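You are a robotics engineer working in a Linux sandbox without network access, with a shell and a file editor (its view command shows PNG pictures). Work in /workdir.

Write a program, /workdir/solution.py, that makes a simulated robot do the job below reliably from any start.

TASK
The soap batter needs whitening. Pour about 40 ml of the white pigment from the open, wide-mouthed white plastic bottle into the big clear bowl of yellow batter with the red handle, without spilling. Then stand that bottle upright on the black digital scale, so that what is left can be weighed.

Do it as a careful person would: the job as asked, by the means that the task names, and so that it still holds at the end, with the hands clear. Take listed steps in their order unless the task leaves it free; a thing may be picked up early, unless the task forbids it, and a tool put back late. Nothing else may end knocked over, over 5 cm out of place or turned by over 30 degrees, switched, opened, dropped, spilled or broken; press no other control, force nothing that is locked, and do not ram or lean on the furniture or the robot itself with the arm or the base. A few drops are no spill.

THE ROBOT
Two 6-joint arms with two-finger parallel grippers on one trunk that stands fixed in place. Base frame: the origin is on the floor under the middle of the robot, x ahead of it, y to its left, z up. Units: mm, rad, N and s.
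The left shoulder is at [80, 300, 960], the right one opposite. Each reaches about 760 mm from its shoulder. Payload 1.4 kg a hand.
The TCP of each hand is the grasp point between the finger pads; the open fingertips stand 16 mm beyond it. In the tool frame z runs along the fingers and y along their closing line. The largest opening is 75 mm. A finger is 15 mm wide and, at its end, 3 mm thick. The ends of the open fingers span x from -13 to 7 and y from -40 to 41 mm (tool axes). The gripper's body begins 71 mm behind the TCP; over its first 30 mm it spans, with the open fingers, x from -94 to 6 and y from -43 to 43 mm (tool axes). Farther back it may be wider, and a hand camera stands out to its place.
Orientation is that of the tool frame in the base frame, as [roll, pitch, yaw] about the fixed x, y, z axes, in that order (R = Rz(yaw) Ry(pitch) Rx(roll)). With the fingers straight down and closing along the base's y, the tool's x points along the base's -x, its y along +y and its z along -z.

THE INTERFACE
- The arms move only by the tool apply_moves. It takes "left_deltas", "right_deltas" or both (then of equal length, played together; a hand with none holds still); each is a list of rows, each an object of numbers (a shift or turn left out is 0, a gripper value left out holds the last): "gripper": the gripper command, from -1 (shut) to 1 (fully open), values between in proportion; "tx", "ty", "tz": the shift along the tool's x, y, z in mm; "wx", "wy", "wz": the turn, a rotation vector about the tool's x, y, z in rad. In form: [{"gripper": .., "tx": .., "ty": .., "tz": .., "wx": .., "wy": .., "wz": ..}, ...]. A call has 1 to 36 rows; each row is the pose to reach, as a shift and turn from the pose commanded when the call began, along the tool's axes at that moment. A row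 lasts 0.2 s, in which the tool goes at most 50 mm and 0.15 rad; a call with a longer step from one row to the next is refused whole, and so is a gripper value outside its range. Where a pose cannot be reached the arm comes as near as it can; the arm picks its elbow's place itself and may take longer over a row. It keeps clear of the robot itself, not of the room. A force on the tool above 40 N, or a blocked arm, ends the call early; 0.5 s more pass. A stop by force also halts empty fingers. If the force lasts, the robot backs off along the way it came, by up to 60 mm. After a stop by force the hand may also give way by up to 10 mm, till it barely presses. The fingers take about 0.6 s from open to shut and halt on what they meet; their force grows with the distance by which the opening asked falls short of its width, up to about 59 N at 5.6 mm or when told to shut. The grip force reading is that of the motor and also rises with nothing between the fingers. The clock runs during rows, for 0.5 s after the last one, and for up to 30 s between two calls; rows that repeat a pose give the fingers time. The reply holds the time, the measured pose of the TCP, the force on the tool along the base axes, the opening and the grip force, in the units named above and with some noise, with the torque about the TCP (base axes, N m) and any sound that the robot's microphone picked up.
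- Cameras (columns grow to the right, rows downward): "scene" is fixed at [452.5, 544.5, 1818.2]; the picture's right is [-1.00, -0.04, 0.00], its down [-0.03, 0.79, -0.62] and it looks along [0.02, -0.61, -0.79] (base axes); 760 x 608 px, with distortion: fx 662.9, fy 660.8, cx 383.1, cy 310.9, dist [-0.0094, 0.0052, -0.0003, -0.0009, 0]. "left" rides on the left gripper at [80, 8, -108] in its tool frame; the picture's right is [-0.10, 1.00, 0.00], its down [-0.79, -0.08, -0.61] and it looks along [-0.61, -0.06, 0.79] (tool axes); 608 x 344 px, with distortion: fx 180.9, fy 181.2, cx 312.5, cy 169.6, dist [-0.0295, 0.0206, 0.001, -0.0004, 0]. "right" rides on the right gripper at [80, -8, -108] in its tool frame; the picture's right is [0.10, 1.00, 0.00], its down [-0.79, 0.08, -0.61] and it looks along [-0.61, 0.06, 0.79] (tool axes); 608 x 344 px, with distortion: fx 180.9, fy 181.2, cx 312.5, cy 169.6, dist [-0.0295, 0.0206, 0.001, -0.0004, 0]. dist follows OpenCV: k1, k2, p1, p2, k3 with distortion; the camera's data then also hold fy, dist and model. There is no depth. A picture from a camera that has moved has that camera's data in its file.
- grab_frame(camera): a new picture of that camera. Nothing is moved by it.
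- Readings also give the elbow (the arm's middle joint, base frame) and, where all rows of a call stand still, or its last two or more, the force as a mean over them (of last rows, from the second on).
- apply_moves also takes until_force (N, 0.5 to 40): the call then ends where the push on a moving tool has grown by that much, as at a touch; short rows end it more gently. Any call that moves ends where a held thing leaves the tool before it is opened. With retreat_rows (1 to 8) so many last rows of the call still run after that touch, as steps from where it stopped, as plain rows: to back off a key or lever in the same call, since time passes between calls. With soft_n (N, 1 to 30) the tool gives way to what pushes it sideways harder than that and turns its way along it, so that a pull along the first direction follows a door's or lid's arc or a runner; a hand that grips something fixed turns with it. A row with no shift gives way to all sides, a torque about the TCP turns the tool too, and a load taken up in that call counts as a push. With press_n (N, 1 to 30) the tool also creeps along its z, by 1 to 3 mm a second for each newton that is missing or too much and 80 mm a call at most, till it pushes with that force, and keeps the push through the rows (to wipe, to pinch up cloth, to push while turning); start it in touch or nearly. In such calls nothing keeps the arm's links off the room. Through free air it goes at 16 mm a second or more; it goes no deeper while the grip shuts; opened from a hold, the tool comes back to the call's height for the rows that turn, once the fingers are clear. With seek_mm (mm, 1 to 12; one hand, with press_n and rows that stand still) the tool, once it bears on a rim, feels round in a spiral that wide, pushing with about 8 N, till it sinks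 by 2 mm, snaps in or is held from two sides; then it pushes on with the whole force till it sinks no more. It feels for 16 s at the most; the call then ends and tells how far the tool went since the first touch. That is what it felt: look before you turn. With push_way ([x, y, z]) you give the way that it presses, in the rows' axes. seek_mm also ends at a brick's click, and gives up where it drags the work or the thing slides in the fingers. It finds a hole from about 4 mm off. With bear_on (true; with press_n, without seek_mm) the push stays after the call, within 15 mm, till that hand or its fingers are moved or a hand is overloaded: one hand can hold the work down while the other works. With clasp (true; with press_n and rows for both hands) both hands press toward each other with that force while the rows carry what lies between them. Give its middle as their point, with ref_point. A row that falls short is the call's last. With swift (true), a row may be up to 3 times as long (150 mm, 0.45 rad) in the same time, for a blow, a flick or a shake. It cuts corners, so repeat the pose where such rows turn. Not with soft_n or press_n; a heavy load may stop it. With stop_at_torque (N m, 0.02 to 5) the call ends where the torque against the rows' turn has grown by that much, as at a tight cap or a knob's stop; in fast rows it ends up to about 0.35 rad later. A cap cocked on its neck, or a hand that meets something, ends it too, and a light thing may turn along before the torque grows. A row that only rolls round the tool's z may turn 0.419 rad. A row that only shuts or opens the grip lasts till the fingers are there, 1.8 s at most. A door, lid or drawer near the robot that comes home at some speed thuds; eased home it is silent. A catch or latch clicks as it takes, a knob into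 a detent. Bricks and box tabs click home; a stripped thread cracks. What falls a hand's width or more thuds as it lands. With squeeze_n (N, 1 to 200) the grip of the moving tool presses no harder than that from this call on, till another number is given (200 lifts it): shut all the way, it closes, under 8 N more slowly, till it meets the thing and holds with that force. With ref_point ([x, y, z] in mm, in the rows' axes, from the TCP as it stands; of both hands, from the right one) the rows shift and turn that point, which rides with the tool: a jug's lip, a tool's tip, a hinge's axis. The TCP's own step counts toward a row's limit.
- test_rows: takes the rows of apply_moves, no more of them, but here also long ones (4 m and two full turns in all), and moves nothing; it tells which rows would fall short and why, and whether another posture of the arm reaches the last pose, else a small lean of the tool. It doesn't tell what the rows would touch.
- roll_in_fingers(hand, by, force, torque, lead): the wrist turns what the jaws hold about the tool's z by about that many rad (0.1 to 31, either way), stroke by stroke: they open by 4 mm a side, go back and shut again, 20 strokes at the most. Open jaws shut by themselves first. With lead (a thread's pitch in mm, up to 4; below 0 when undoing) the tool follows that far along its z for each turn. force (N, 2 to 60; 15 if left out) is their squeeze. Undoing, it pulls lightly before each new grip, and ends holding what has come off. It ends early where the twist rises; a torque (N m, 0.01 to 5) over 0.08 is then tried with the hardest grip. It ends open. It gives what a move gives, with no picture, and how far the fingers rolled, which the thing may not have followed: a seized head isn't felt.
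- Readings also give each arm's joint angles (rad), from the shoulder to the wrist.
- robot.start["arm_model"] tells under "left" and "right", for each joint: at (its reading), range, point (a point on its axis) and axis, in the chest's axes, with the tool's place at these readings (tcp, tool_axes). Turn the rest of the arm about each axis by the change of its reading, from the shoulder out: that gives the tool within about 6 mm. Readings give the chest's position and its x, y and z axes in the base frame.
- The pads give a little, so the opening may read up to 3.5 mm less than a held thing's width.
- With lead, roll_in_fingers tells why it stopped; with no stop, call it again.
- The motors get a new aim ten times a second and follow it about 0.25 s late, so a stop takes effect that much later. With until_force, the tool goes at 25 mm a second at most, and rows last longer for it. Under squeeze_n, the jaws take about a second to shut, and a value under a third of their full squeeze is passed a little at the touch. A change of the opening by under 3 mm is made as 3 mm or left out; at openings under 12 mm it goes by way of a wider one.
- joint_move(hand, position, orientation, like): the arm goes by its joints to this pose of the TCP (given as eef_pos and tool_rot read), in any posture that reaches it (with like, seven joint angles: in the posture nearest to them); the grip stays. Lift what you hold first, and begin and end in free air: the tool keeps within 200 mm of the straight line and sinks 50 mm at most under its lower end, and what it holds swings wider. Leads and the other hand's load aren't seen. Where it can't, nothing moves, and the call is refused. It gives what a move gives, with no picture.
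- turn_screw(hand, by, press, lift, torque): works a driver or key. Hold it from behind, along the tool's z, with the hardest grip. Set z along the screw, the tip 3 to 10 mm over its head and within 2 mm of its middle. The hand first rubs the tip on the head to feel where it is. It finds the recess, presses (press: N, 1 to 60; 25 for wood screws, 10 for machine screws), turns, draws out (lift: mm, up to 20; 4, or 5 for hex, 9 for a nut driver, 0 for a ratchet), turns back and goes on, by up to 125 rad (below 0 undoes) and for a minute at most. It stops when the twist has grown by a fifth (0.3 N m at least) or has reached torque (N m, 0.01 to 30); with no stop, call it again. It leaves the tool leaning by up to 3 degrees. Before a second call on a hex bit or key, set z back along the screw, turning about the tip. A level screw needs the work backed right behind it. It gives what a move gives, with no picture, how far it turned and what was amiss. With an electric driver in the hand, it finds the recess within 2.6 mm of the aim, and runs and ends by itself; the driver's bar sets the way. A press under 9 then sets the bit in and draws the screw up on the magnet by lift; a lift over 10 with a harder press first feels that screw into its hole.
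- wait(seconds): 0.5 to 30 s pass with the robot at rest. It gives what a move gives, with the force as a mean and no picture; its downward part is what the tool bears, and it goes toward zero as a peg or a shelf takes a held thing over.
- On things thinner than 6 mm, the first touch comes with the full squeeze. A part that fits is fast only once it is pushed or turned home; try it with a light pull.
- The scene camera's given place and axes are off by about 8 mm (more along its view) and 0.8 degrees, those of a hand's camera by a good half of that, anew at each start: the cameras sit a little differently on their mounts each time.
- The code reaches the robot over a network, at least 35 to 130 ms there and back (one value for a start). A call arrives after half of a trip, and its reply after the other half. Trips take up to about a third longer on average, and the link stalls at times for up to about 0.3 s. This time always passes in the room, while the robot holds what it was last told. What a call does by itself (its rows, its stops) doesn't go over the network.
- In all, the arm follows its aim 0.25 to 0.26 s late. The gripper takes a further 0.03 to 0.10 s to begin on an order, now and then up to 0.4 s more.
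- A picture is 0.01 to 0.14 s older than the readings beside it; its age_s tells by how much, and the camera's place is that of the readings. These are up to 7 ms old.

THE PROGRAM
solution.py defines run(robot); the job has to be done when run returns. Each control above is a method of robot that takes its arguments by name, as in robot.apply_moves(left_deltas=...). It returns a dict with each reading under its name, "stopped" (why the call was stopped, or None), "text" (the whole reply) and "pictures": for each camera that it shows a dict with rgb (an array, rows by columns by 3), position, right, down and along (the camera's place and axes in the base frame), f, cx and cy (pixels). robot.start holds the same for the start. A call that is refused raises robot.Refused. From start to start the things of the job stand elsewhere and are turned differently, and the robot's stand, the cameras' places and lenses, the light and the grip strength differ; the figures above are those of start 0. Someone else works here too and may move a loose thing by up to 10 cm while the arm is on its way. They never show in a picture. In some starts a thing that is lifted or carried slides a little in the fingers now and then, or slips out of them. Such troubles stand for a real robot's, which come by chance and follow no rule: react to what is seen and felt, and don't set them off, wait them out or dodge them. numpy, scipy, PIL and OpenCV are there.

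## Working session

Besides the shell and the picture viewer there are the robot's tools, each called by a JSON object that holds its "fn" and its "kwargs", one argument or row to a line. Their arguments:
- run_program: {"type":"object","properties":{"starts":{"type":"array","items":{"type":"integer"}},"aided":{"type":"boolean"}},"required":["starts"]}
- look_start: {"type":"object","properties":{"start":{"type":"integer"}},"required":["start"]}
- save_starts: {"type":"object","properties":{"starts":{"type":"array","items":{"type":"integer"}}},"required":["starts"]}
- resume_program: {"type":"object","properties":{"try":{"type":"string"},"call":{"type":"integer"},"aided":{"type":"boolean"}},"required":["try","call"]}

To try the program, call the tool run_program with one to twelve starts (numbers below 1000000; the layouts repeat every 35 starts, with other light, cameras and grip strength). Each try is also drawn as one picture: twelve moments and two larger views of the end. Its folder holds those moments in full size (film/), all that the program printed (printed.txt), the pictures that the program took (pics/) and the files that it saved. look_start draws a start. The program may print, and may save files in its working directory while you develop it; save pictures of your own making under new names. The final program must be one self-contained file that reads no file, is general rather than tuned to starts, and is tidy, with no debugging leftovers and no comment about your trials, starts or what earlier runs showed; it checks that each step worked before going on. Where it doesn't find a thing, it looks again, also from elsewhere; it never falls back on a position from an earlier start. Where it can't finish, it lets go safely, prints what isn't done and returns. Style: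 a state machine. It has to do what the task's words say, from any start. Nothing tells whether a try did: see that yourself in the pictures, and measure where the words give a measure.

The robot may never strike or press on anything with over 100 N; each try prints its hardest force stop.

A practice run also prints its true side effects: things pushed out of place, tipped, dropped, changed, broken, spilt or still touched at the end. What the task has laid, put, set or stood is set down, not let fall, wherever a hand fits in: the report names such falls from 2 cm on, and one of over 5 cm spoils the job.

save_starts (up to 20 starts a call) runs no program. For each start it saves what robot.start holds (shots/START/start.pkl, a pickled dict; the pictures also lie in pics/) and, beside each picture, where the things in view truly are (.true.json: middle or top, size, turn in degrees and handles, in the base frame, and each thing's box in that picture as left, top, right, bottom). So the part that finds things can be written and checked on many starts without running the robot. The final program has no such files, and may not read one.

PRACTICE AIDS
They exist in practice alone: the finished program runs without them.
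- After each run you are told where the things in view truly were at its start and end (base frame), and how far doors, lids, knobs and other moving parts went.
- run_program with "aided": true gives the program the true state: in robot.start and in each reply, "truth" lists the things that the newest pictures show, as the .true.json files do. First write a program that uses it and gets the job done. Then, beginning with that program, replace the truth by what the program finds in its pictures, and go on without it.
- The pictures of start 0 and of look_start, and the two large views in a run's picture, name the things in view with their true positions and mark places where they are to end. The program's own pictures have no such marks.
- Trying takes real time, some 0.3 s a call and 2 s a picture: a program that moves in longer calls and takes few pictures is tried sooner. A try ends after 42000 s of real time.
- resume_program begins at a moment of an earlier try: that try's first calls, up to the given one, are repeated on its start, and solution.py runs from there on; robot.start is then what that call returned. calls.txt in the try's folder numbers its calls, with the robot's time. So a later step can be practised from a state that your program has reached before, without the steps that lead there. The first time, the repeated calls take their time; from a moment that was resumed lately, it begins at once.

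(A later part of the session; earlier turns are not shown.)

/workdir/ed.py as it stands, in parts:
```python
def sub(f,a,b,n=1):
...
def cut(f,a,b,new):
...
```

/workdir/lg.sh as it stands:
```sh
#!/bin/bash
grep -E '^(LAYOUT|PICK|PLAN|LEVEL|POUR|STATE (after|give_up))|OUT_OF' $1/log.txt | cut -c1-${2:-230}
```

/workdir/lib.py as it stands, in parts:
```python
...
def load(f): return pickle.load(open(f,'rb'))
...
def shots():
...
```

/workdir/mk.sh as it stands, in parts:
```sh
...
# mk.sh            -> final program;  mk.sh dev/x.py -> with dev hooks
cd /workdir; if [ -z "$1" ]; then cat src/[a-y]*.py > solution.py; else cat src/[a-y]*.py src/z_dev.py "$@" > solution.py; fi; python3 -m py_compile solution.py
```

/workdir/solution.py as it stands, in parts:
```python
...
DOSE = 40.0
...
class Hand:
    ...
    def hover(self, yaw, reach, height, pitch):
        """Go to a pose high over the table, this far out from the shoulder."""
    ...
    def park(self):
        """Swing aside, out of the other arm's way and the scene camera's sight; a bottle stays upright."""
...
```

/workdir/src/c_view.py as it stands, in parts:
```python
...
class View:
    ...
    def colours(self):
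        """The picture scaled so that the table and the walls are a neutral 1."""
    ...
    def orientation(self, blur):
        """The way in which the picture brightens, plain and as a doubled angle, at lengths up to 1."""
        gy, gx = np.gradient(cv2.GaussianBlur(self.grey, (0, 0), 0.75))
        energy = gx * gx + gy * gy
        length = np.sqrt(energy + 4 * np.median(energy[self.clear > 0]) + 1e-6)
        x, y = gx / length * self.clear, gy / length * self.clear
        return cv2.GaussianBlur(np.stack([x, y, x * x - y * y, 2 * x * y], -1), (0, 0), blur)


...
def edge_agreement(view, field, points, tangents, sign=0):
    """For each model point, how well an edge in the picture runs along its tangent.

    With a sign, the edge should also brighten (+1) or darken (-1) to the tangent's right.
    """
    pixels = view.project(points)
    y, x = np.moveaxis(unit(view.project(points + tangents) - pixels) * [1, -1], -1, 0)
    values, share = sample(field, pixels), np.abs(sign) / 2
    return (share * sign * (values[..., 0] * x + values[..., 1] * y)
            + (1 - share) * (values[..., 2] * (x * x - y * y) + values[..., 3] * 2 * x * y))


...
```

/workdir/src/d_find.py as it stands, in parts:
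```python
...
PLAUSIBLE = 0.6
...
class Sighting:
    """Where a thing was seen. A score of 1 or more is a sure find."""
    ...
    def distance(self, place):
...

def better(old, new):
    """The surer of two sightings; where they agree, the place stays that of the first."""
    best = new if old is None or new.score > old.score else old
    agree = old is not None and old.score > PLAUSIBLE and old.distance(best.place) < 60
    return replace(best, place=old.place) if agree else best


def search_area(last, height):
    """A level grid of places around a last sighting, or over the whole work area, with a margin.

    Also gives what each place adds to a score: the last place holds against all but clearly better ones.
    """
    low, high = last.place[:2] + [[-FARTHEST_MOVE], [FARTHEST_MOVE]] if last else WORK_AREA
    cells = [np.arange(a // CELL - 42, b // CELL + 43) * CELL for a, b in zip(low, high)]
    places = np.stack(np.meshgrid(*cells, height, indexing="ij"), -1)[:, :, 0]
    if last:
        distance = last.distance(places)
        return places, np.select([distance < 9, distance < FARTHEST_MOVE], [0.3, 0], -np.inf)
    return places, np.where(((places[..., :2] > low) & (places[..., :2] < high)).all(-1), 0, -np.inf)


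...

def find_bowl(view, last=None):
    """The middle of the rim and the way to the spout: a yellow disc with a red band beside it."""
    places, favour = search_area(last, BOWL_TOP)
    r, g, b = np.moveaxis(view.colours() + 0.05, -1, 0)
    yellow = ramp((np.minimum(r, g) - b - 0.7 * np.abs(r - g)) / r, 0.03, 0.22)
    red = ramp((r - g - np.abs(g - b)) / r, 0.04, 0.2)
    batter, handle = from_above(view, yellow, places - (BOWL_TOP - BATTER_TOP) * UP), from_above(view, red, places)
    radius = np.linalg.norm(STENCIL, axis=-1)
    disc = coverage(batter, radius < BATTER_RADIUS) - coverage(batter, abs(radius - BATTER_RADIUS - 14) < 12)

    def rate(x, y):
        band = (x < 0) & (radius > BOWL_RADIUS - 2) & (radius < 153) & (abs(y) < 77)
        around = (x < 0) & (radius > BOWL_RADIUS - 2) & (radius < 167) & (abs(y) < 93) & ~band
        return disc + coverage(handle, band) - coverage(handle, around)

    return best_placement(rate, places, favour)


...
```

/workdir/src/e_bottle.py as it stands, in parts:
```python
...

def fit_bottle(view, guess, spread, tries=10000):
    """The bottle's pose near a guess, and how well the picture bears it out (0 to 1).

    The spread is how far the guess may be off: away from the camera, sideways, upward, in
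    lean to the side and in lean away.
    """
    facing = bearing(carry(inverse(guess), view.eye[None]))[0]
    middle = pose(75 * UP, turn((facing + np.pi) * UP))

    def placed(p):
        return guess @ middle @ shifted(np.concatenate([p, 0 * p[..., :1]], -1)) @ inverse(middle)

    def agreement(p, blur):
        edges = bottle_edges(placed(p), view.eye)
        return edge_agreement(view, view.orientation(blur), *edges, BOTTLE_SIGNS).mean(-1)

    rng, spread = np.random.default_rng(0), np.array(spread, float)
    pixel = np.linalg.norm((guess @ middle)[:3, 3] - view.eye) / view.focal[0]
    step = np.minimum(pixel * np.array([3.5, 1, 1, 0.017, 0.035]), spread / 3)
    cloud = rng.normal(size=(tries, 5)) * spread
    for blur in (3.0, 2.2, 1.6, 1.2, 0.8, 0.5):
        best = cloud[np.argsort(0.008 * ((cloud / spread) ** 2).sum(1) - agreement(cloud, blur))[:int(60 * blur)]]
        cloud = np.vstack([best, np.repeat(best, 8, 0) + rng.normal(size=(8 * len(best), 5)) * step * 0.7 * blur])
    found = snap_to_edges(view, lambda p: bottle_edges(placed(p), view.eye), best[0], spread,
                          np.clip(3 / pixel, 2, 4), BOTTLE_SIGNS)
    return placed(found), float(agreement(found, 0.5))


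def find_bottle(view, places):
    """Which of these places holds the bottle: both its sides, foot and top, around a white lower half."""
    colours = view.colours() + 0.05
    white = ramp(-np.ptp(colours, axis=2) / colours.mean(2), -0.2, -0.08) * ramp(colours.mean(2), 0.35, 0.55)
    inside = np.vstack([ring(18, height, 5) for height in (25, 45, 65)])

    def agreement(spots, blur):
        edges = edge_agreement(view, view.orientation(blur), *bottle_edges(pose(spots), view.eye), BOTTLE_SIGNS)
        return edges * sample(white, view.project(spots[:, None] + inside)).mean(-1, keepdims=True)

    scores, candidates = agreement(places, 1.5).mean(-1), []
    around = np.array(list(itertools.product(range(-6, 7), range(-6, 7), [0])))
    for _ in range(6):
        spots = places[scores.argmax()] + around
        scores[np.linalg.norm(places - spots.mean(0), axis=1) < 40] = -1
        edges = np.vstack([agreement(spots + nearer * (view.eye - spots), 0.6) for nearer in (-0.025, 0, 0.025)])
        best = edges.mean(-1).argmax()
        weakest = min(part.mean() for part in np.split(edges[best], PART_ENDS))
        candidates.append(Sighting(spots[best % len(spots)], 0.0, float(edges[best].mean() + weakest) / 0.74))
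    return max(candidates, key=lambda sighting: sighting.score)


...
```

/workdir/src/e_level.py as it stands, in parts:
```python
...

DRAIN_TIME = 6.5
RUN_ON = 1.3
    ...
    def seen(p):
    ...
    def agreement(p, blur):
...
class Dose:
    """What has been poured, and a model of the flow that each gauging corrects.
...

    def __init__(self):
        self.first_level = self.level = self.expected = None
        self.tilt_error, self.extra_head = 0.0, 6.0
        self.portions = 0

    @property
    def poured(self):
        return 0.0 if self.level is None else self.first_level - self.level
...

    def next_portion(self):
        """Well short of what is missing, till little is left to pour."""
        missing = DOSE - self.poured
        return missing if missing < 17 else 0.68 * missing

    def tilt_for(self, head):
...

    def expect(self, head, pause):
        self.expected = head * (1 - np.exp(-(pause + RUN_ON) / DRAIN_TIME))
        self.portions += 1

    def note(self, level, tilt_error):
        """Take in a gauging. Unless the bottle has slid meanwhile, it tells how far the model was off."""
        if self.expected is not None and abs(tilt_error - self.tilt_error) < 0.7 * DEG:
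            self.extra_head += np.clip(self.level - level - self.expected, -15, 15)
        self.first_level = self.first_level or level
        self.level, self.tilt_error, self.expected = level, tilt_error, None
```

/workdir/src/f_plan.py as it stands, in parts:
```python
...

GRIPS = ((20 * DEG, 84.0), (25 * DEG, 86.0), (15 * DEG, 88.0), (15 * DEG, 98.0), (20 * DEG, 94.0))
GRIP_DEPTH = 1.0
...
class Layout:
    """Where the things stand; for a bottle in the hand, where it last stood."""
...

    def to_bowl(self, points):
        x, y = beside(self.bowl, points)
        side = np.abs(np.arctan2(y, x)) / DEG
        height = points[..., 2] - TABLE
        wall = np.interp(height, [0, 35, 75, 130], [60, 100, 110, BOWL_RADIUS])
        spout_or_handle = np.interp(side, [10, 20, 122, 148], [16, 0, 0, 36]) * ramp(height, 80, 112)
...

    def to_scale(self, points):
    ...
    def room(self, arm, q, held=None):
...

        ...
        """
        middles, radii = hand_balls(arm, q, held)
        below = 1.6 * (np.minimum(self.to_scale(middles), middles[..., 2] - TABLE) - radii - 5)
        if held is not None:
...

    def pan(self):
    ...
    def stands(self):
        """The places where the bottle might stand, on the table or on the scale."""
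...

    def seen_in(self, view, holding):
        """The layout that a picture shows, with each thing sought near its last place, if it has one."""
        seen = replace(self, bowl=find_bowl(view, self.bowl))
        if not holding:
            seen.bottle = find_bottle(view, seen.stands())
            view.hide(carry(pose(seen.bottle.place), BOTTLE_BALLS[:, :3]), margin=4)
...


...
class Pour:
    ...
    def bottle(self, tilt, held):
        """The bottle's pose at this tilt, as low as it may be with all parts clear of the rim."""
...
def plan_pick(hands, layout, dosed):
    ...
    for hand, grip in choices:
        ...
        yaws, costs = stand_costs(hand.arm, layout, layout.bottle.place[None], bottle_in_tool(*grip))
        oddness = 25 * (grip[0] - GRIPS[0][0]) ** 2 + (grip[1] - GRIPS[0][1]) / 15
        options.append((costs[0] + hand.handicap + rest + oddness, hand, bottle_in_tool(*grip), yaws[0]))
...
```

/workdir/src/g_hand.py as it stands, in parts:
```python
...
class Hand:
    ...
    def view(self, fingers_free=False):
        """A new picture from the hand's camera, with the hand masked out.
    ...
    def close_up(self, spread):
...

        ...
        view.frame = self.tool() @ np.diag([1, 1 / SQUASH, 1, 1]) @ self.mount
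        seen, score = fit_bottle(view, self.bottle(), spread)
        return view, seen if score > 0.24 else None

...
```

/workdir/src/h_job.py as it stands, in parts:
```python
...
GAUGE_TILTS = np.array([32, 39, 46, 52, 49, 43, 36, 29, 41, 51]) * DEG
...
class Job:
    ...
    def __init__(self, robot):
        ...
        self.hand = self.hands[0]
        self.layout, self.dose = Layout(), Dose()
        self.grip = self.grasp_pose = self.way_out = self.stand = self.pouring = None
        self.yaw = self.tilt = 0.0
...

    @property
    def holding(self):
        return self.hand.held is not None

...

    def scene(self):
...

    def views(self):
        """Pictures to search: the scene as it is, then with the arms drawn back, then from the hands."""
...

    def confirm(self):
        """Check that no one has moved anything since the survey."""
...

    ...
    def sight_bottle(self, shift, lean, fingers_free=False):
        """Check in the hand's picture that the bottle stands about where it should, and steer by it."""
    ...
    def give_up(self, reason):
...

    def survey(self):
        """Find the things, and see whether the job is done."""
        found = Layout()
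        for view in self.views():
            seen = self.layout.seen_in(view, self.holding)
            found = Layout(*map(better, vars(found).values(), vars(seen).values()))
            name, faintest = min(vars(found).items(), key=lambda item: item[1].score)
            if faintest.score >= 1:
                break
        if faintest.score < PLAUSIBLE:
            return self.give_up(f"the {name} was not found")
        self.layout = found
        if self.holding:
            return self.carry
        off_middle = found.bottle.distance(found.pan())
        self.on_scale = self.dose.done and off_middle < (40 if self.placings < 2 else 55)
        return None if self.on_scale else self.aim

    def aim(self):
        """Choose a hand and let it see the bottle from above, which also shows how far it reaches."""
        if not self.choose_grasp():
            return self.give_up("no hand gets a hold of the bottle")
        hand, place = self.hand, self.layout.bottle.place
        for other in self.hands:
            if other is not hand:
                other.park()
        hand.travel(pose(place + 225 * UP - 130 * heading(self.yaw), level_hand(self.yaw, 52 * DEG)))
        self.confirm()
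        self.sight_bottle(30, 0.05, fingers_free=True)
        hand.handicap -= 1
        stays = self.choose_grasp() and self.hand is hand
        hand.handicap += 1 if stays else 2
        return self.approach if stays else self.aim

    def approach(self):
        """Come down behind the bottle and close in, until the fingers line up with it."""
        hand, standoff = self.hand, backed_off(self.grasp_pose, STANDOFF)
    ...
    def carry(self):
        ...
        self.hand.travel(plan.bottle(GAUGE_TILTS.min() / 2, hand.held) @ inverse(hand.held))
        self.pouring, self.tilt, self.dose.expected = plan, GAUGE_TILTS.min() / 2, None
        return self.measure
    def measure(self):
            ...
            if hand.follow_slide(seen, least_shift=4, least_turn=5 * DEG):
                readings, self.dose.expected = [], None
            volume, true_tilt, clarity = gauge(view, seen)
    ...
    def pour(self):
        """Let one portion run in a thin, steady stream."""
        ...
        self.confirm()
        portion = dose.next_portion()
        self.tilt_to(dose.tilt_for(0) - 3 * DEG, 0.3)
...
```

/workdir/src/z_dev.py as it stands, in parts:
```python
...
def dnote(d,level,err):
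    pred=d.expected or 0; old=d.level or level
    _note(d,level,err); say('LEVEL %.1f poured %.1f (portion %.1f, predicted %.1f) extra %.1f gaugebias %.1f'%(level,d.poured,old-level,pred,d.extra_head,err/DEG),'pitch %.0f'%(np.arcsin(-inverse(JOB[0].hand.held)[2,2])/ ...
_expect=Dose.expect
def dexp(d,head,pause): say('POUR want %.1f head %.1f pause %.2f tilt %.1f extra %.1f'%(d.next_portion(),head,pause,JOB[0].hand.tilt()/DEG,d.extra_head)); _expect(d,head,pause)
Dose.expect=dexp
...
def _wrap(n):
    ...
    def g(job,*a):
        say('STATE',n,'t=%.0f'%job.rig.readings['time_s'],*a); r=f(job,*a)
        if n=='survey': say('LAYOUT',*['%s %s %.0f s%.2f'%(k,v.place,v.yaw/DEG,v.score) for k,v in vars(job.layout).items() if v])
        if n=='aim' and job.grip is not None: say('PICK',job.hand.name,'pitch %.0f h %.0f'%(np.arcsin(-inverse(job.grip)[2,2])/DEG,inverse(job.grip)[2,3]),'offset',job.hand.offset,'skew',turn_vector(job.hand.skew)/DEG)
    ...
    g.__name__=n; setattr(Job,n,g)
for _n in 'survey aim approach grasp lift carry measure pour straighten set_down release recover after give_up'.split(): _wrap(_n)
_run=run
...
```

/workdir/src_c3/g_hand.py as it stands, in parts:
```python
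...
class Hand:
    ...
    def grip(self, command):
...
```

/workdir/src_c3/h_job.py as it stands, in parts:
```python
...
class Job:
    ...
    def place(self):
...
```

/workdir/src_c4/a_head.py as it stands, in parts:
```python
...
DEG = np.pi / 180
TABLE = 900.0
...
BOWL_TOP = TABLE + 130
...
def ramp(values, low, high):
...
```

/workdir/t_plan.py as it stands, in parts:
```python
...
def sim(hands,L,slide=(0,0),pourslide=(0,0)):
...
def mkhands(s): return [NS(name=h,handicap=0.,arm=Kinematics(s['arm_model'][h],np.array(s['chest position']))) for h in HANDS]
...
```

```bash
cd /workdir && cat > t_seq.py <<'EOF'
import pickle,numpy as np,itertools,re
O=pickle.load(open('alias.pk','rb'))
for run,g in itertools.groupby(O,lambda o:o['f'].split('/')[1]):
    g=sorted(g,key=lambda o:int(o['f'].split('/')[2].split('_')[0])); s=[];last=None
    for o in g:
        k=o['f'].split('_')[-1][:1]
        if last is None or abs(o['h']-last[0])>2.5 or abs(o['pitch']-last[1])>2.5: s.append('%s:%.0f/%.0f'%(k,o['pitch'],o['h'])); last=(o['h'],o['pitch'])
    picks=re.findall(r'PICK (\w)\w+ pitch (\d+) h (\d+)',open('runs/'+run+'/log.txt').read())
    print(run,len(g),['%s%s/%s'%p for p in picks],' '.join(s))
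EOF
python3 t_seq.py
```

```text
017_start45 23 ['r20/96'] c:23/95 m:21/95 m:23/95
018_start35 12 ['l15/99', 'l15/99', 'l15/99', 'l15/99', 'l15/99', 'l15/99', 'l15/99', 'l15/99'] c:18/101 c:20/98 c:18/102 c:20/98 c:16/101
018_start36 53 ['r25/86', 'r20/96'] c:21/95 m:23/98 m:26/97 m:29/97 m:31/97 m:34/98 m:39/97 m:42/98 m:46/100 m:49/103 d:50/110
018_start37 21 ['r20/96', 'l25/86'] c:26/99 m:27/102 c:32/103 c:26/88
018_start38 23 ['r15/99', 'r15/99'] c:16/100 c:18/104 c:15/98 m:18/101 m:23/87 m:25/102
018_start39 44 ['r20/96', 'r25/86'] c:22/99 m:26/98 m:31/98 m:41/97 c:44/99 d:44/102 c:26/97 d:28/86
018_start41 2 ['l15/99'] c:15/98
018_start42 64 ['l15/99', 'r15/99', 'r15/99'] c:17/98 m:23/100 m:23/98 m:31/101 m:36/100 m:33/100 m:39/101 m:43/101 m:39/100 m:43/102 m:40/100 m:43/101 d:48/110 c:17/98 m:20/102 m:27/103 m:34/104 m:39/104
018_start44 28 ['r15/99'] c:12/95 m:16/102 m:15/98 m:17/101 m:15/98 m:18/99
022_start116 18 ['r20/84'] c:22/96 m:22/84
022_start35 41 ['l15/88', 'l15/88', 'l15/88'] c:16/129 c:23/90 m:18/94 m:17/104 m:17/93 m:17/104 m:17/93 m:22/94 m:21/105 m:22/94 m:21/105 c:21/93 d:24/97
022_start36 15 ['r20/84'] c:22/87 m:26/87 c:28/98 d:29/87
022_start37 15 ['r20/84'] c:26/89
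022_start39 15 ['r20/84'] c:23/86 m:26/86 d:32/87
022_start41 17 ['r20/84', 'r20/84', 'l20/84'] c:22/87 c:22/83
022_start42 17 ['l20/84', 'r15/88'] c:23/83 d:24/87 c:16/90 m:18/91
```

```bash
cd /workdir && cp -r src src_c5 && cat t_plan.py
```

```text
exec(open('lib.py').read())
from types import SimpleNamespace as NS
def sim(hands,L,slide=(0,0),pourslide=(0,0)):
    out=[];dosed=False
    for k in range(6):
        p=plan_pick(hands,L,dosed)
        if p is None: return out+['NOPICK']
        h,held,yaw=p; a=h.arm; pitch=np.arcsin(-inverse(held)[2,2]); ht=inverse(held)[2,3]
        out.append(f"{h.name[0].upper()}{pitch/DEG:.0f}/{ht:.0f} sw{(yaw-bearing(L.bottle.place-a.base))/DEG:.0f} c{stand_costs(a,L,L.bottle.place[None],held)[1][0]:.1f}")
        pitch+=slide[0]*DEG; ht+=slide[1]; held=bottle_in_tool(pitch,ht)
        while 1:
            P=plan_next(a,L,held,dosed)
            if P.cost>REGRASP_COST:
                h.handicap+=1
                H=plan_aside(h,hands,L,held,dosed)
                if H.cost<P.cost: out.append(f"relay({H.place[:2]} c{H.cost:.1f})"); L.bottle=Sighting(H.place,0,1); break
            if np.isinf(P.cost): return out+['NOWAY']
            if dosed: return out+[f"scale(off{np.linalg.norm(P.place-L.pan()):.0f} c{P.cost:.1f})"]
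            dosed=True; out.append(f"pour(s{P.side/DEG:.0f} off{np.linalg.norm(P.lip+12*heading(P.way)-L.bowl.place):.0f} gap{P.trial(a,held)[2]:.0f} c{P.cost:.1f})")
            held=bottle_in_tool(pitch+pourslide[0]*DEG,ht+pourslide[1])
    return out+['LOOP']
def mkhands(s): return [NS(name=h,handicap=0.,arm=Kinematics(s['arm_model'][h],np.array(s['chest position']))) for h in HANDS]
if __name__=='__main__':
  for i,s,T in shots():
    if i>=20: break
    L=Layout(Sighting(*T['bowl'],1),Sighting(*T['scale'],1),Sighting(T['bottle'][0],0,1)); t0=time.time()
    print(i,*sim(mkhands(s),L,(3,2),(5,3)),'%.1fs'%(time.time()-t0))
```

```bash
cd /workdir && cat > t_plan3.py <<'EOF'
__name__='x'; exec(open('t_plan.py').read())
GRIPS=tuple((float(a.split('/')[0])*DEG,float(a.split('/')[1])) for a in sys.argv[1:])
for i,s,T in shots():
    if i>=20: break
    L=Layout(Sighting(*T['bowl'],1),Sighting(*T['scale'],1),Sighting(T['bottle'][0],0,1)); t0=time.time()
    print(i,*sim(mkhands(s),L,(3,2),(3,1)))
EOF
(python3 t_plan3.py 20/84 25/86 15/88 15/98 20/94 > o1 &  python3 t_plan3.py 22/75 27/76 17/79 20/84 15/88 15/98 20/94 > o2; wait); cat o1; echo; cat o2
```

```text
0 L15/88 sw20 c0.9 pour(s65 off44 gap24 c1.8) scale(off0 c0.0)
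1 R20/84 sw-25 c0.1 pour(s-50 off0 gap30 c0.1) scale(off0 c0.2)
2 R20/84 sw0 c0.0 pour(s-58 off0 gap25 c0.1) scale(off16 c1.7)
3 R15/88 sw-45 c3.7 pour(s-65 off44 gap24 c1.5) scale(off0 c0.1)
4 R20/84 sw0 c0.0 pour(s58 off0 gap25 c0.1) scale(off0 c0.0)
5 R15/88 sw-5 c0.5 pour(s65 off0 gap24 c0.3) scale(off8 c0.8)
6 R20/84 sw-5 c0.2 pour(s58 off22 gap25 c0.7) relay([508.  80.] c4.0) L20/84 sw0 c0.0 scale(off0 c0.0)
7 R15/88 sw-15 c1.4 pour(s-58 off0 gap28 c0.0) relay([508. -16.] c4.0) L20/84 sw0 c0.0 scale(off0 c0.0)
8 R20/84 sw0 c0.0 pour(s-58 off0 gap25 c0.2) scale(off0 c0.0)
9 R15/88 sw0 c0.5 pour(s-65 off44 gap24 c1.8) relay([524.  32.] c4.0) L20/84 sw0 c0.0 scale(off0 c0.0)
10 R20/94 sw-45 c1.1 pour(s-50 off0 gap28 c0.1) scale(off0 c0.2)
11 R20/84 sw0 c0.0 pour(s-50 off0 gap30 c0.1) scale(off0 c0.0)
12 R15/88 sw-5 c0.5 pour(s-65 off0 gap24 c0.2) scale(off8 c0.8)
13 R20/84 sw0 c0.0 pour(s-58 off0 gap25 c0.2) scale(off0 c0.2)
14 R15/88 sw0 c0.5 pour(s65 off22 gap24 c0.5) scale(off0 c0.1)
15 R15/88 sw0 c0.5 pour(s65 off0 gap24 c0.2) scale(off8 c0.8)
16 R15/88 sw0 c0.5 pour(s-65 off0 gap24 c0.1) relay([460.  80.] c4.0) L20/84 sw0 c0.0 scale(off0 c0.0)
17 R15/88 sw0 c0.5 pour(s-58 off0 gap28 c0.1) scale(off8 c0.6)
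18 R15/88 sw0 c0.5 pour(s65 off22 gap24 c0.5) relay([476.  64.] c4.0) L20/84 sw0 c0.0 scale(off0 c0.0)
19 R20/84 sw-25 c0.1 pour(s-58 off0 gap25 c0.4) scale(off0 c0.2)

0 L15/88 sw20 c0.9 pour(s65 off44 gap24 c1.8) scale(off0 c0.0)
1 R22/75 sw-25 c0.2 pour(s-58 off0 gap26 c0.0) scale(off0 c0.2)
2 R22/75 sw0 c0.2 pour(s-58 off0 gap26 c0.1) scale(off16 c2.0)
3 R17/79 sw-45 c3.8 pour(s-65 off44 gap25 c1.5) scale(off0 c0.1)
4 R22/75 sw0 c0.2 pour(s58 off0 gap26 c0.1) scale(off0 c0.0)
5 R15/88 sw-5 c0.5 pour(s65 off0 gap24 c0.3) scale(off8 c0.8)
6 R22/75 sw-5 c0.5 pour(s-65 off22 gap22 c0.6) relay([508.  80.] c4.0) L22/75 sw0 c0.2 scale(off0 c0.0)
7 R15/88 sw-15 c1.4 pour(s-58 off0 gap28 c0.0) relay([508. -16.] c4.0) L22/75 sw0 c0.2 scale(off0 c0.0)
8 R22/75 sw0 c0.2 pour(s-58 off0 gap26 c0.1) scale(off0 c0.0)
9 R15/88 sw0 c0.5 pour(s-65 off44 gap24 c1.8) relay([524.  32.] c4.0) L22/75 sw0 c0.2 scale(off0 c0.0)
10 R22/75 sw-40 c1.8 pour(s-58 off0 gap26 c0.0) scale(off0 c0.2)
11 R22/75 sw0 c0.2 pour(s58 off0 gap26 c0.0) scale(off0 c0.0)
12 R15/88 sw-5 c0.5 pour(s-65 off0 gap24 c0.2) scale(off8 c0.8)
13 R22/75 sw0 c0.2 pour(s-58 off0 gap26 c0.2) scale(off0 c0.2)
14 R22/75 sw0 c0.2 pour(s65 off22 gap22 c1.2) scale(off8 c0.5)
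15 R15/88 sw0 c0.5 pour(s65 off0 gap24 c0.2) scale(off8 c0.8)
16 R22/75 sw0 c0.2 pour(s-65 off0 gap22 c0.4) relay([460.  80.] c4.0) L22/75 sw0 c0.2 scale(off0 c0.0)
17 R22/75 sw0 c0.2 pour(s-65 off0 gap22 c0.4) scale(off16 c2.0)
18 R15/88 sw0 c0.5 pour(s65 off22 gap24 c0.5) relay([476.  64.] c4.0) L22/75 sw0 c0.2 scale(off0 c0.0)
19 R22/75 sw-25 c0.2 pour(s-65 off0 gap22 c0.3) scale(off0 c0.3)
```

```bash
cd /workdir && python3 - <<'EOF'
from ed import *
sub('src/f_plan.py','GRIPS = ((20 * DEG, 84.0), (25 * DEG, 86.0), (15 * DEG, 88.0), (15 * DEG, 98.0), (20 * DEG, 94.0))',
'''# Grips as (pitch, height). From the low ones the hand's camera sees the bottle's foot, which the gauge goes by.
GRIPS = ((22 * DEG, 75.0), (27 * DEG, 75.0), (18 * DEG, 78.0), (15 * DEG, 81.0), (15 * DEG, 98.0), (21 * DEG, 98.0))''')
sub('src/f_plan.py','''(grip[1] - GRIPS[0][1]) / 15''','''2.5 * ramp(grip[1], 78, 98)''')
sub('src/f_plan.py','''below = 1.6 * (np.minimum(self.to_scale(middles), middles[..., 2] - TABLE) - radii - 5)''','''below = 1.7 * (np.minimum(self.to_scale(middles), middles[..., 2] - TABLE) - radii - 3)''')
EOF
cat ed.py; python3 t_plan.py
```

```text
def sub(f,a,b,n=1):
    s=open(f).read(); assert s.count(a)>=1,(f,a); open(f,'w').write(s.replace(a,b) if n==0 else s.replace(a,b,n))
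def cut(f,a,b,new):
    s=open(f).read(); i=s.index(a); j=s.index(b,i) if b else len(s); open(f,'w').write(s[:i]+new+s[j:])
0 L18/78 sw20 c1.1 pour(s65 off44 gap24 c2.1) scale(off0 c0.0) 1.0s
1 R22/75 sw-25 c0.1 pour(s-58 off0 gap26 c0.0) scale(off0 c0.5) 1.0s
2 R18/78 sw0 c0.6 pour(s-58 off0 gap29 c0.0) scale(off16 c1.6) 1.0s
3 R18/78 sw-45 c2.9 pour(s-65 off44 gap24 c1.7) scale(off0 c0.3) 1.0s
4 R22/75 sw0 c0.0 pour(s58 off0 gap26 c0.1) scale(off0 c0.0) 1.0s
5 R18/78 sw-5 c0.6 pour(s65 off0 gap24 c0.3) scale(off16 c2.0) 0.9s
6 R22/75 sw-5 c0.3 pour(s-65 off22 gap22 c0.6) relay([508.  80.] c4.0) L22/75 sw0 c0.0 scale(off0 c0.0) 2.7s
7 R15/81 sw-10 c2.3 pour(s-58 off0 gap30 c0.0) relay([508. -16.] c4.0) L22/75 sw0 c0.0 scale(off0 c0.0) 2.6s
8 R22/75 sw0 c0.0 pour(s-58 off0 gap26 c0.1) scale(off0 c0.0) 0.9s
9 R15/81 sw0 c1.5 pour(s-65 off44 gap26 c1.5) relay([524.  32.] c4.0) L22/75 sw0 c0.0 scale(off0 c0.0) 2.2s
10 R18/78 sw-40 c1.7 pour(s-58 off0 gap29 c0.0) scale(off0 c0.1) 0.9s
11 R22/75 sw0 c0.0 pour(s58 off0 gap26 c0.0) scale(off0 c0.0) 1.0s
12 R18/78 sw-5 c0.6 pour(s-65 off0 gap24 c0.2) scale(off16 c2.0) 0.9s
13 R22/75 sw0 c0.0 pour(s-58 off0 gap26 c0.2) scale(off0 c0.5) 1.0s
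14 R18/78 sw0 c0.6 pour(s65 off22 gap24 c0.6) scale(off0 c0.3) 1.1s
15 R18/78 sw0 c0.6 pour(s65 off0 gap24 c0.3) scale(off16 c2.0) 0.9s
16 R22/75 sw0 c0.0 pour(s-65 off0 gap22 c0.4) relay([460.  80.] c4.0) L22/75 sw0 c0.0 scale(off0 c0.0) 3.4s
17 R18/78 sw0 c0.6 pour(s-65 off0 gap24 c0.1) scale(off16 c1.6) 1.0s
18 R18/78 sw0 c0.6 pour(s65 off22 gap24 c0.6) relay([476.  64.] c4.0) L22/75 sw0 c0.0 scale(off0 c0.0) 1.9s
19 R22/75 sw-30 c0.1 pour(s-65 off0 gap22 c0.3) scale(off0 c0.5) 1.0s
```

```bash
cd /workdir && for s in 36 37 39 41 42 116; do echo == $s; ./lg.sh runs/022_start$s 120 | grep -E "POUR|LEVEL|side"; done; sed -n 1,40p t_scene2.py
```

```text
== 36
PLAN pitch 22 tcp [ 2.   0.3 86.5] side -58 cost 0.1
LEVEL 260.0 poured 0.0 (portion 0.0, predicted 0.0) extra 6.0 gaugebias 1.3 pitch 22
POUR want 27.2 head 40.8 pause 6.60 tilt 71.6 extra 6.0
LEVEL 228.8 poured 31.1 (portion 31.1, predicted 28.7) extra 8.5 gaugebias 1.5 pitch 22
POUR want 8.9 head 25.4 pause 2.10 tilt 72.5 extra 8.5
LEVEL 220.1 poured 39.8 (portion 8.7, predicted 10.3) extra 8.5 gaugebias 0.3 pitch 22
== 37
PLAN pitch 26 tcp [ 2.1  0.  89. ] side 58 cost 0.6
LEVEL 252.7 poured 0.0 (portion 0.0, predicted 0.0) extra 6.0 gaugebias 0.4 pitch 26
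POUR want 27.2 head 41.3 pause 6.30 tilt 73.1 extra 6.0
LEVEL 220.6 poured 32.1 (portion 32.1, predicted 28.5) extra 9.7 gaugebias 0.7 pitch 26
POUR want 7.9 head 26.0 pause 1.50 tilt 73.7 extra 9.7
LEVEL 214.7 poured 38.0 (portion 5.9, predicted 9.1) extra 9.7 gaugebias 1.6 pitch 26
== 39
PLAN pitch 23 tcp [ 2.8 -0.3 86.1] side 58 cost 0.4
LEVEL 256.7 poured 0.0 (portion 0.0, predicted 0.0) extra 6.0 gaugebias -1.1 pitch 23
POUR want 27.2 head 43.8 pause 5.60 tilt 74.7 extra 6.0
LEVEL 222.0 poured 34.8 (portion 34.8, predicted 28.7) extra 6.0 gaugebias -2.2 pitch 23
POUR want 5.2 head 17.4 pause 1.60 tilt 76.2 extra 6.0
LEVEL 210.8 poured 46.0 (portion 11.2, predicted 6.3) extra 10.9 gaugebias -2.6 pitch 23
== 41
PLAN pitch 22 tcp [ 2.4 -0.1 87.5] side 65 cost 0.9
LEVEL 255.0 poured 0.0 (portion 0.0, predicted 0.0) extra 6.0 gaugebias 0.7 pitch 22
POUR want 27.2 head 47.6 pause 4.80 tilt 73.0 extra 6.0
LEVEL 223.9 poured 31.1 (portion 31.1, predicted 29.0) extra 8.1 gaugebias 0.3 pitch 22
POUR want 8.9 head 25.9 pause 2.00 tilt 74.1 extra 8.1
LEVEL 212.9 poured 42.1 (portion 11.0, predicted 10.3) extra 8.8 gaugebias 0.4 pitch 22
== 42
PLAN pitch 16 tcp [ 2.2  0.2 89.7] side -58 cost 0.0
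LEVEL 262.7 poured 0.0 (portion 0.0, predicted 0.0) extra 6.0 gaugebias -0.7 pitch 16
POUR want 27.2 head 43.3 pause 5.70 tilt 73.5 extra 6.0
LEVEL 228.0 poured 34.7 (portion 34.7, predicted 28.6) extra 12.1 gaugebias -0.4 pitch 16
POUR want 5.3 head 21.9 pause 1.20 tilt 73.8 extra 12.1
LEVEL 223.9 poured 38.8 (portion 4.2, predicted 7.0) extra 9.3 gaugebias -0.1 pitch 16
== 116
PLAN pitch 22 tcp [ 1.9 -0.2 96.3] side 50 cost 0.1
LEVEL 256.9 poured 0.0 (portion 0.0, predicted 0.0) extra 6.0 gaugebias -1.2 pitch 22
POUR want 27.2 head 44.1 pause 5.50 tilt 74.6 extra 6.0
LEVEL 215.8 poured 41.1 (portion 41.1, predicted 28.6) extra 18.5 gaugebias -0.9 pitch 22
exec(open('lib.py').read())
from types import SimpleNamespace as NS
from multiprocessing import Pool
def one(a):
    n,S,T=a; rig=NS(readings=S); v=View(S['pictures']['scene'])
    for h in HANDS: Hand(rig,h).hide(v)
    L=Layout().seen_in(v,False); e={k:getattr(L,k).place[:2]-T[k][0][:2] for k in T}; m=e['bottle']
    return n,L.bowl.score,L.scale.score,L.bottle.score,np.linalg.norm(m),np.linalg.norm(e['bowl']-m),np.linalg.norm(e['scale']-m),wrap(L.bowl.yaw-T['bowl'][1])/DEG,wrap(L.scale.yaw-T['scale'][1])/DEG
with Pool(2) as P: R=np.array(P.map(one,list(shots())))
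print('n bowl scale bottle | err rel_bowl rel_scale yawb yaws')
for q in (0,5,50,95,100): print(q,np.percentile(abs(R),q,axis=0)[1:])
print(R[(R[:,1:4].min(1)<0.95)|(R[:,5:7].max(1)>16)|(abs(R[:,7])>20)|(abs(R[:,8])>10)])
```

```bash
cd /workdir && python3 - <<'EOF'
from ed import *
# unseen points count as neutral
sub('src/c_view.py','''        """The way in which the picture brightens, plain and as a doubled angle, at lengths up to 1."""''',
'''        """The way in which the picture brightens, plain and as a doubled angle, at lengths up to 1; and the mask."""''')
sub('src/c_view.py','''np.stack([x, y, x * x - y * y, 2 * x * y], -1)''','''np.stack([x, y, x * x - y * y, 2 * x * y, self.clear], -1)''')
sub('src/c_view.py','''    With a sign, the edge should also brighten (+1) or darken (-1) to the tangent's right.
''','''    With a sign, the edge should also brighten (+1) or darken (-1) to the tangent's right.
    A hidden point counts for more than one that shows no edge.
''')
sub('src/c_view.py','''+ values[..., 3] * 2 * x * y))''','''+ values[..., 3] * 2 * x * y)
            + 0.15 * (1 - values[..., 4]))''')
# sticky fit
cut('src/e_bottle.py','def fit_bottle','    facing =','''def fit_bottle(view, guess, spread, reluctance=0.0):
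    """The bottle's pose near a guess, and how well the picture bears it out (0 to 1).

    The spread is how far the guess may be off: away from the camera, sideways, upward, in
    lean to the side and in lean away. As one ring of the bottle looks much like the next,
    a shift along its axis has to fit better by the reluctance.
    """
''')
sub('src/e_bottle.py','''    rng, spread = np.random''','''    def doubt(p):
        return 0.008 * ((p / spread) ** 2).sum(1) + reluctance * ramp(np.abs(p[:, 2]), 2.5, 6)

    rng, spread = np.random''')
sub('src/e_bottle.py','size=(tries, 5)','size=(10000, 5)')
sub('src/e_bottle.py','np.argsort(0.008 * ((cloud / spread) ** 2).sum(1) - agreement(cloud, blur))','np.argsort(doubt(cloud) - agreement(cloud, blur))')
sub('src/g_hand.py','''fit_bottle(view, self.bottle(), spread)
        return view, seen if score > 0.24 else None''','''fit_bottle(view, self.bottle(), spread, reluctance=0.045)
        return view, seen if score > 0.27 else None''')
# finder
cut('src/d_find.py','def find_bowl','    batter, handle','''def bowl_colours(view):
    """How yellow and how red each pixel is, from 0 to 1."""
    r, g, b = np.moveaxis(view.colours() + 0.05, -1, 0)
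    return (ramp((np.minimum(r, g) - b - 0.7 * np.abs(r - g)) / r, 0.03, 0.22),
            ramp((r - g - np.abs(g - b)) / r, 0.04, 0.2))


def find_bowl(view, last=None):
    """The middle of the rim and the way to the spout: a yellow disc with a red band beside it."""
    places, favour = search_area(last, BOWL_TOP)
    yellow, red = bowl_colours(view)
''')
sub('src/e_bottle.py','''def find_bottle(view, places):
    """Which of these places holds the bottle: both its sides, foot and top, around a white lower half."""
''','''def find_bottle(view, places, blanks=()):
    """Which of these places holds the bottle: both its sides, foot and top, around a white lower half.

    The blanks are places where a close look has not found it; each counts against that place.
    """
''')
sub('src/e_bottle.py','''    inside = np.vstack''','''    white = np.where(view.clear > 0, white, 0.6)
    inside = np.vstack''')
sub('src/e_bottle.py','''        candidates.append(Sighting(spots[best % len(spots)], 0.0, float(edges[best].mean() + weakest) / 0.74))
''','''        candidate = Sighting(spots[best % len(spots)], 0.0, float(edges[best].mean() + weakest) / 0.74)
        candidate.score -= 0.2 * sum(candidate.distance(blank) < 30 for blank in blanks)
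        candidates.append(candidate)
''')
sub('src/f_plan.py','''    def seen_in(self, view, holding):''','''    def seen_in(self, view, holding, blanks=()):''')
sub('src/f_plan.py','''        if not holding:
            seen.bottle = find_bottle(view, seen.stands())''','''        view.clear[cv2.erode(sum(bowl_colours(view)), np.ones((5, 5))) > 0.5] = 0
        if not holding:
            seen.bottle = find_bottle(view, seen.stands(), blanks)''')
sub('src/e_level.py','DRAIN_TIME = 6.5','DRAIN_TIME = 5.5')
sub('src/e_level.py','self.extra_head = 0.0, 6.0','self.extra_head = 0.0, 9.0')
EOF
time python3 t_scene2.py; python3 scn.py 2 1 runs/022_start2/00[1-2]*.pkl
```

```text
n bowl scale bottle | err rel_bowl rel_scale yawb yaws
0 [1.11 0.94 1.   1.41 0.64 0.   0.   0.  ]
5 [1.31 1.35 1.1  4.1  3.04 1.   0.   0.  ]
50 [ 1.63  2.3   1.44 14.18  8.96  5.    2.    0.  ]
95 [ 1.78  2.7   1.76 28.91 18.65 12.38  5.    5.  ]
100 [ 1.8   2.8   1.89 43.6  32.7  16.55 10.    5.  ]
[[  1.     1.56   0.97   1.68  10.77  17.16   2.     2.     0.  ]
 [ 13.     1.42   2.21   1.26   4.12  17.61   3.61   4.    -5.  ]
 [ 14.     1.32   1.49   1.3   11.18  18.64   6.71  -2.     0.  ]
 [ 40.     1.47   2.05   1.54  30.07  18.36   2.     0.     0.  ]
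 [ 73.     1.47   2.56   1.58   7.81  17.34   5.39  -2.     0.  ]
 [ 79.     1.31   2.3    1.68  28.84  21.97   4.     5.     0.  ]
 [ 81.     1.37   2.41   1.06   2.    22.43  10.2   -7.     5.  ]
 [108.     1.33   1.97   1.69  13.04  10.58  16.55  -2.     0.  ]
 [114.     1.44   1.78   1.32   3.61  17.71   2.24  -5.     0.  ]
 [115.     1.4    2.32   1.1   16.4   18.88   7.    -4.     5.  ]
 [116.     1.56   0.94   1.23  21.93  12.91   6.08  -2.     0.  ]
 [123.     1.6    2.01   1.26  27.46  32.7    1.41  -5.     0.  ]
 [145.     1.49   2.42   1.33  12.37  18.38   6.08   5.     0.  ]
 [155.     1.11   1.36   1.33  22.2   19.3    9.22  10.     0.  ]]
runs/022_start2/001_s_views.scene.pkl bowl [ 596. -196. 1030.] 1.49 scale [564. 192. 918.] 2.10 bottle [483.  53. 900.] 1.04
runs/022_start2/002_s_views.scene.pkl bowl [ 596. -196. 1030.] 1.49 scale [564. 188. 918.] 2.05 bottle [482.  54. 900.] 1.07
real	3m17.881s
user	5m12.574s
sys	0m47.634s
```

```bash
cd /workdir && python3 - <<'EOF'
from ed import *
cut('src/e_level.py','''    def __init__(self):
        self.first_level''','''    @property
    def done''','''    def __init__(self):
        self.level = self.expected = None
        self.poured, self.tilt_error, self.extra_head = 0.0, 0.0, 9.0
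        self.portions = 0
        self.grip_changed = False

''')
sub('src/e_level.py','''    def next_portion(self):
        """Well short of what is missing, till little is left to pour."""
        missing = DOSE - self.poured
        return missing if missing < 17 else 0.68 * missing
''','''    def begin_portion(self):
        """Well short of what is missing, till little is left to pour."""
        missing = DOSE - self.poured
        self.expected = missing if missing < 17 else 0.68 * missing
        self.portions += 1
        return self.expected
''')
cut('src/e_level.py','''    def expect(self''',None,'''    def expect(self, head, pause):
        self.expected = head * (1 - np.exp(-(pause + RUN_ON) / DRAIN_TIME))

    def note(self, level, tilt_error):
        """Take in a gauging: what has gone since the last one, and how far the model was off.

        A bottle that has slid in the fingers can mislead the gauge by a wide step; then the model counts.
        """
        if self.expected is not None:
            surprise = self.level - level - self.expected
            if (abs(surprise) if self.grip_changed else surprise) > 22:
                surprise = 0.0
            self.poured += self.expected + surprise
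            if not self.grip_changed and abs(tilt_error - self.tilt_error) < 1.5 * DEG:
                self.extra_head += np.clip(surprise, -15, 15)
        self.level, self.tilt_error, self.expected, self.grip_changed = level, tilt_error, None, False


''')
sub('src/h_job.py','self.pouring, self.tilt, self.dose.expected = plan, GAUGE_TILTS.min() / 2, None','self.pouring, self.tilt, self.dose.grip_changed = plan, GAUGE_TILTS.min() / 2, True')
sub('src/h_job.py','readings, self.dose.expected = [], None','readings, self.dose.grip_changed = [], True')
sub('src/h_job.py','dose.next_portion()','dose.begin_portion()')
sub('src/z_dev.py','d.next_portion()','d.expected')

# survey
cut('src/h_job.py','    def views(self):','    def confirm(self):','''    def look(self, view):
        return self.layout.seen_in(view, self.holding, self.blanks)

''')
cut('src/h_job.py','    def survey(self):','    def aim(self):','''    def survey(self):
        """Find the things in the scene camera's picture, if need be with the arms drawn back."""
        found = self.look(self.scene())
        if found.fainter_than(1.0):
            for hand in self.hands:
                hand.park()
            found = self.look(self.scene())
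        self.found = found
        return self.search if found.fainter_than(PLAUSIBLE) else self.decide

    def search(self):
        """Look for what is missing through the cameras of the free hands."""
        for hand, yaw in itertools.product(self.hands, (-10 * DEG, -35 * DEG)):
            if hand.held is None:
                hand.hover(hand.outward * yaw, 370, TABLE + 260, 72 * DEG)
                seen = self.look(hand.view(fingers_free=True))
                hand.park()
                for name in self.found.fainter_than(PLAUSIBLE):
                    if getattr(seen, name).score > PLAUSIBLE + 0.2:
                        setattr(self.found, name, getattr(seen, name))
                if not self.found.fainter_than(PLAUSIBLE):
                    return self.decide
        return self.give_up(f"the {' and the '.join(self.found.fainter_than(PLAUSIBLE))} could not be found")

    def decide(self):
        """Go on by what has been found; the job is done when the dosed bottle stands on the scale."""
        self.layout = self.found
        if self.holding:
            return self.carry
        off_middle = self.layout.bottle.distance(self.layout.pan())
        self.on_scale = self.dose.done and off_middle < (40 if self.placings < 2 else 55)
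        return None if self.on_scale else self.aim

''')
sub('src/h_job.py','''        self.sight_bottle(30, 0.05, fingers_free=True)
''','''        try:
            self.sight_bottle(30, 0.05, fingers_free=True)
        except Trouble:
            self.blanks.append(place)
            self.layout.bottle = None
            raise
        self.blanks.clear()
''')
sub('src/h_job.py','''        self.layout, self.dose = Layout(), Dose()
''','''        self.layout, self.found, self.blanks, self.dose = Layout(), None, [], Dose()
''')
cut('src/d_find.py','def better(old, new):','def search_area','')
sub('src/f_plan.py','''    def to_bowl(self, points):''','''    def fainter_than(self, score):
        return [name for name, sighting in vars(self).items() if sighting.score < score]

    def to_bowl(self, points):''')
sub('src/z_dev.py',"if n=='survey': say","if n=='decide': say")
sub('src/z_dev.py',"'survey aim","'survey search decide aim")
EOF
./mk.sh dev/none.py && grep -n "first_level" solution.py
```

```text
(no output)
```

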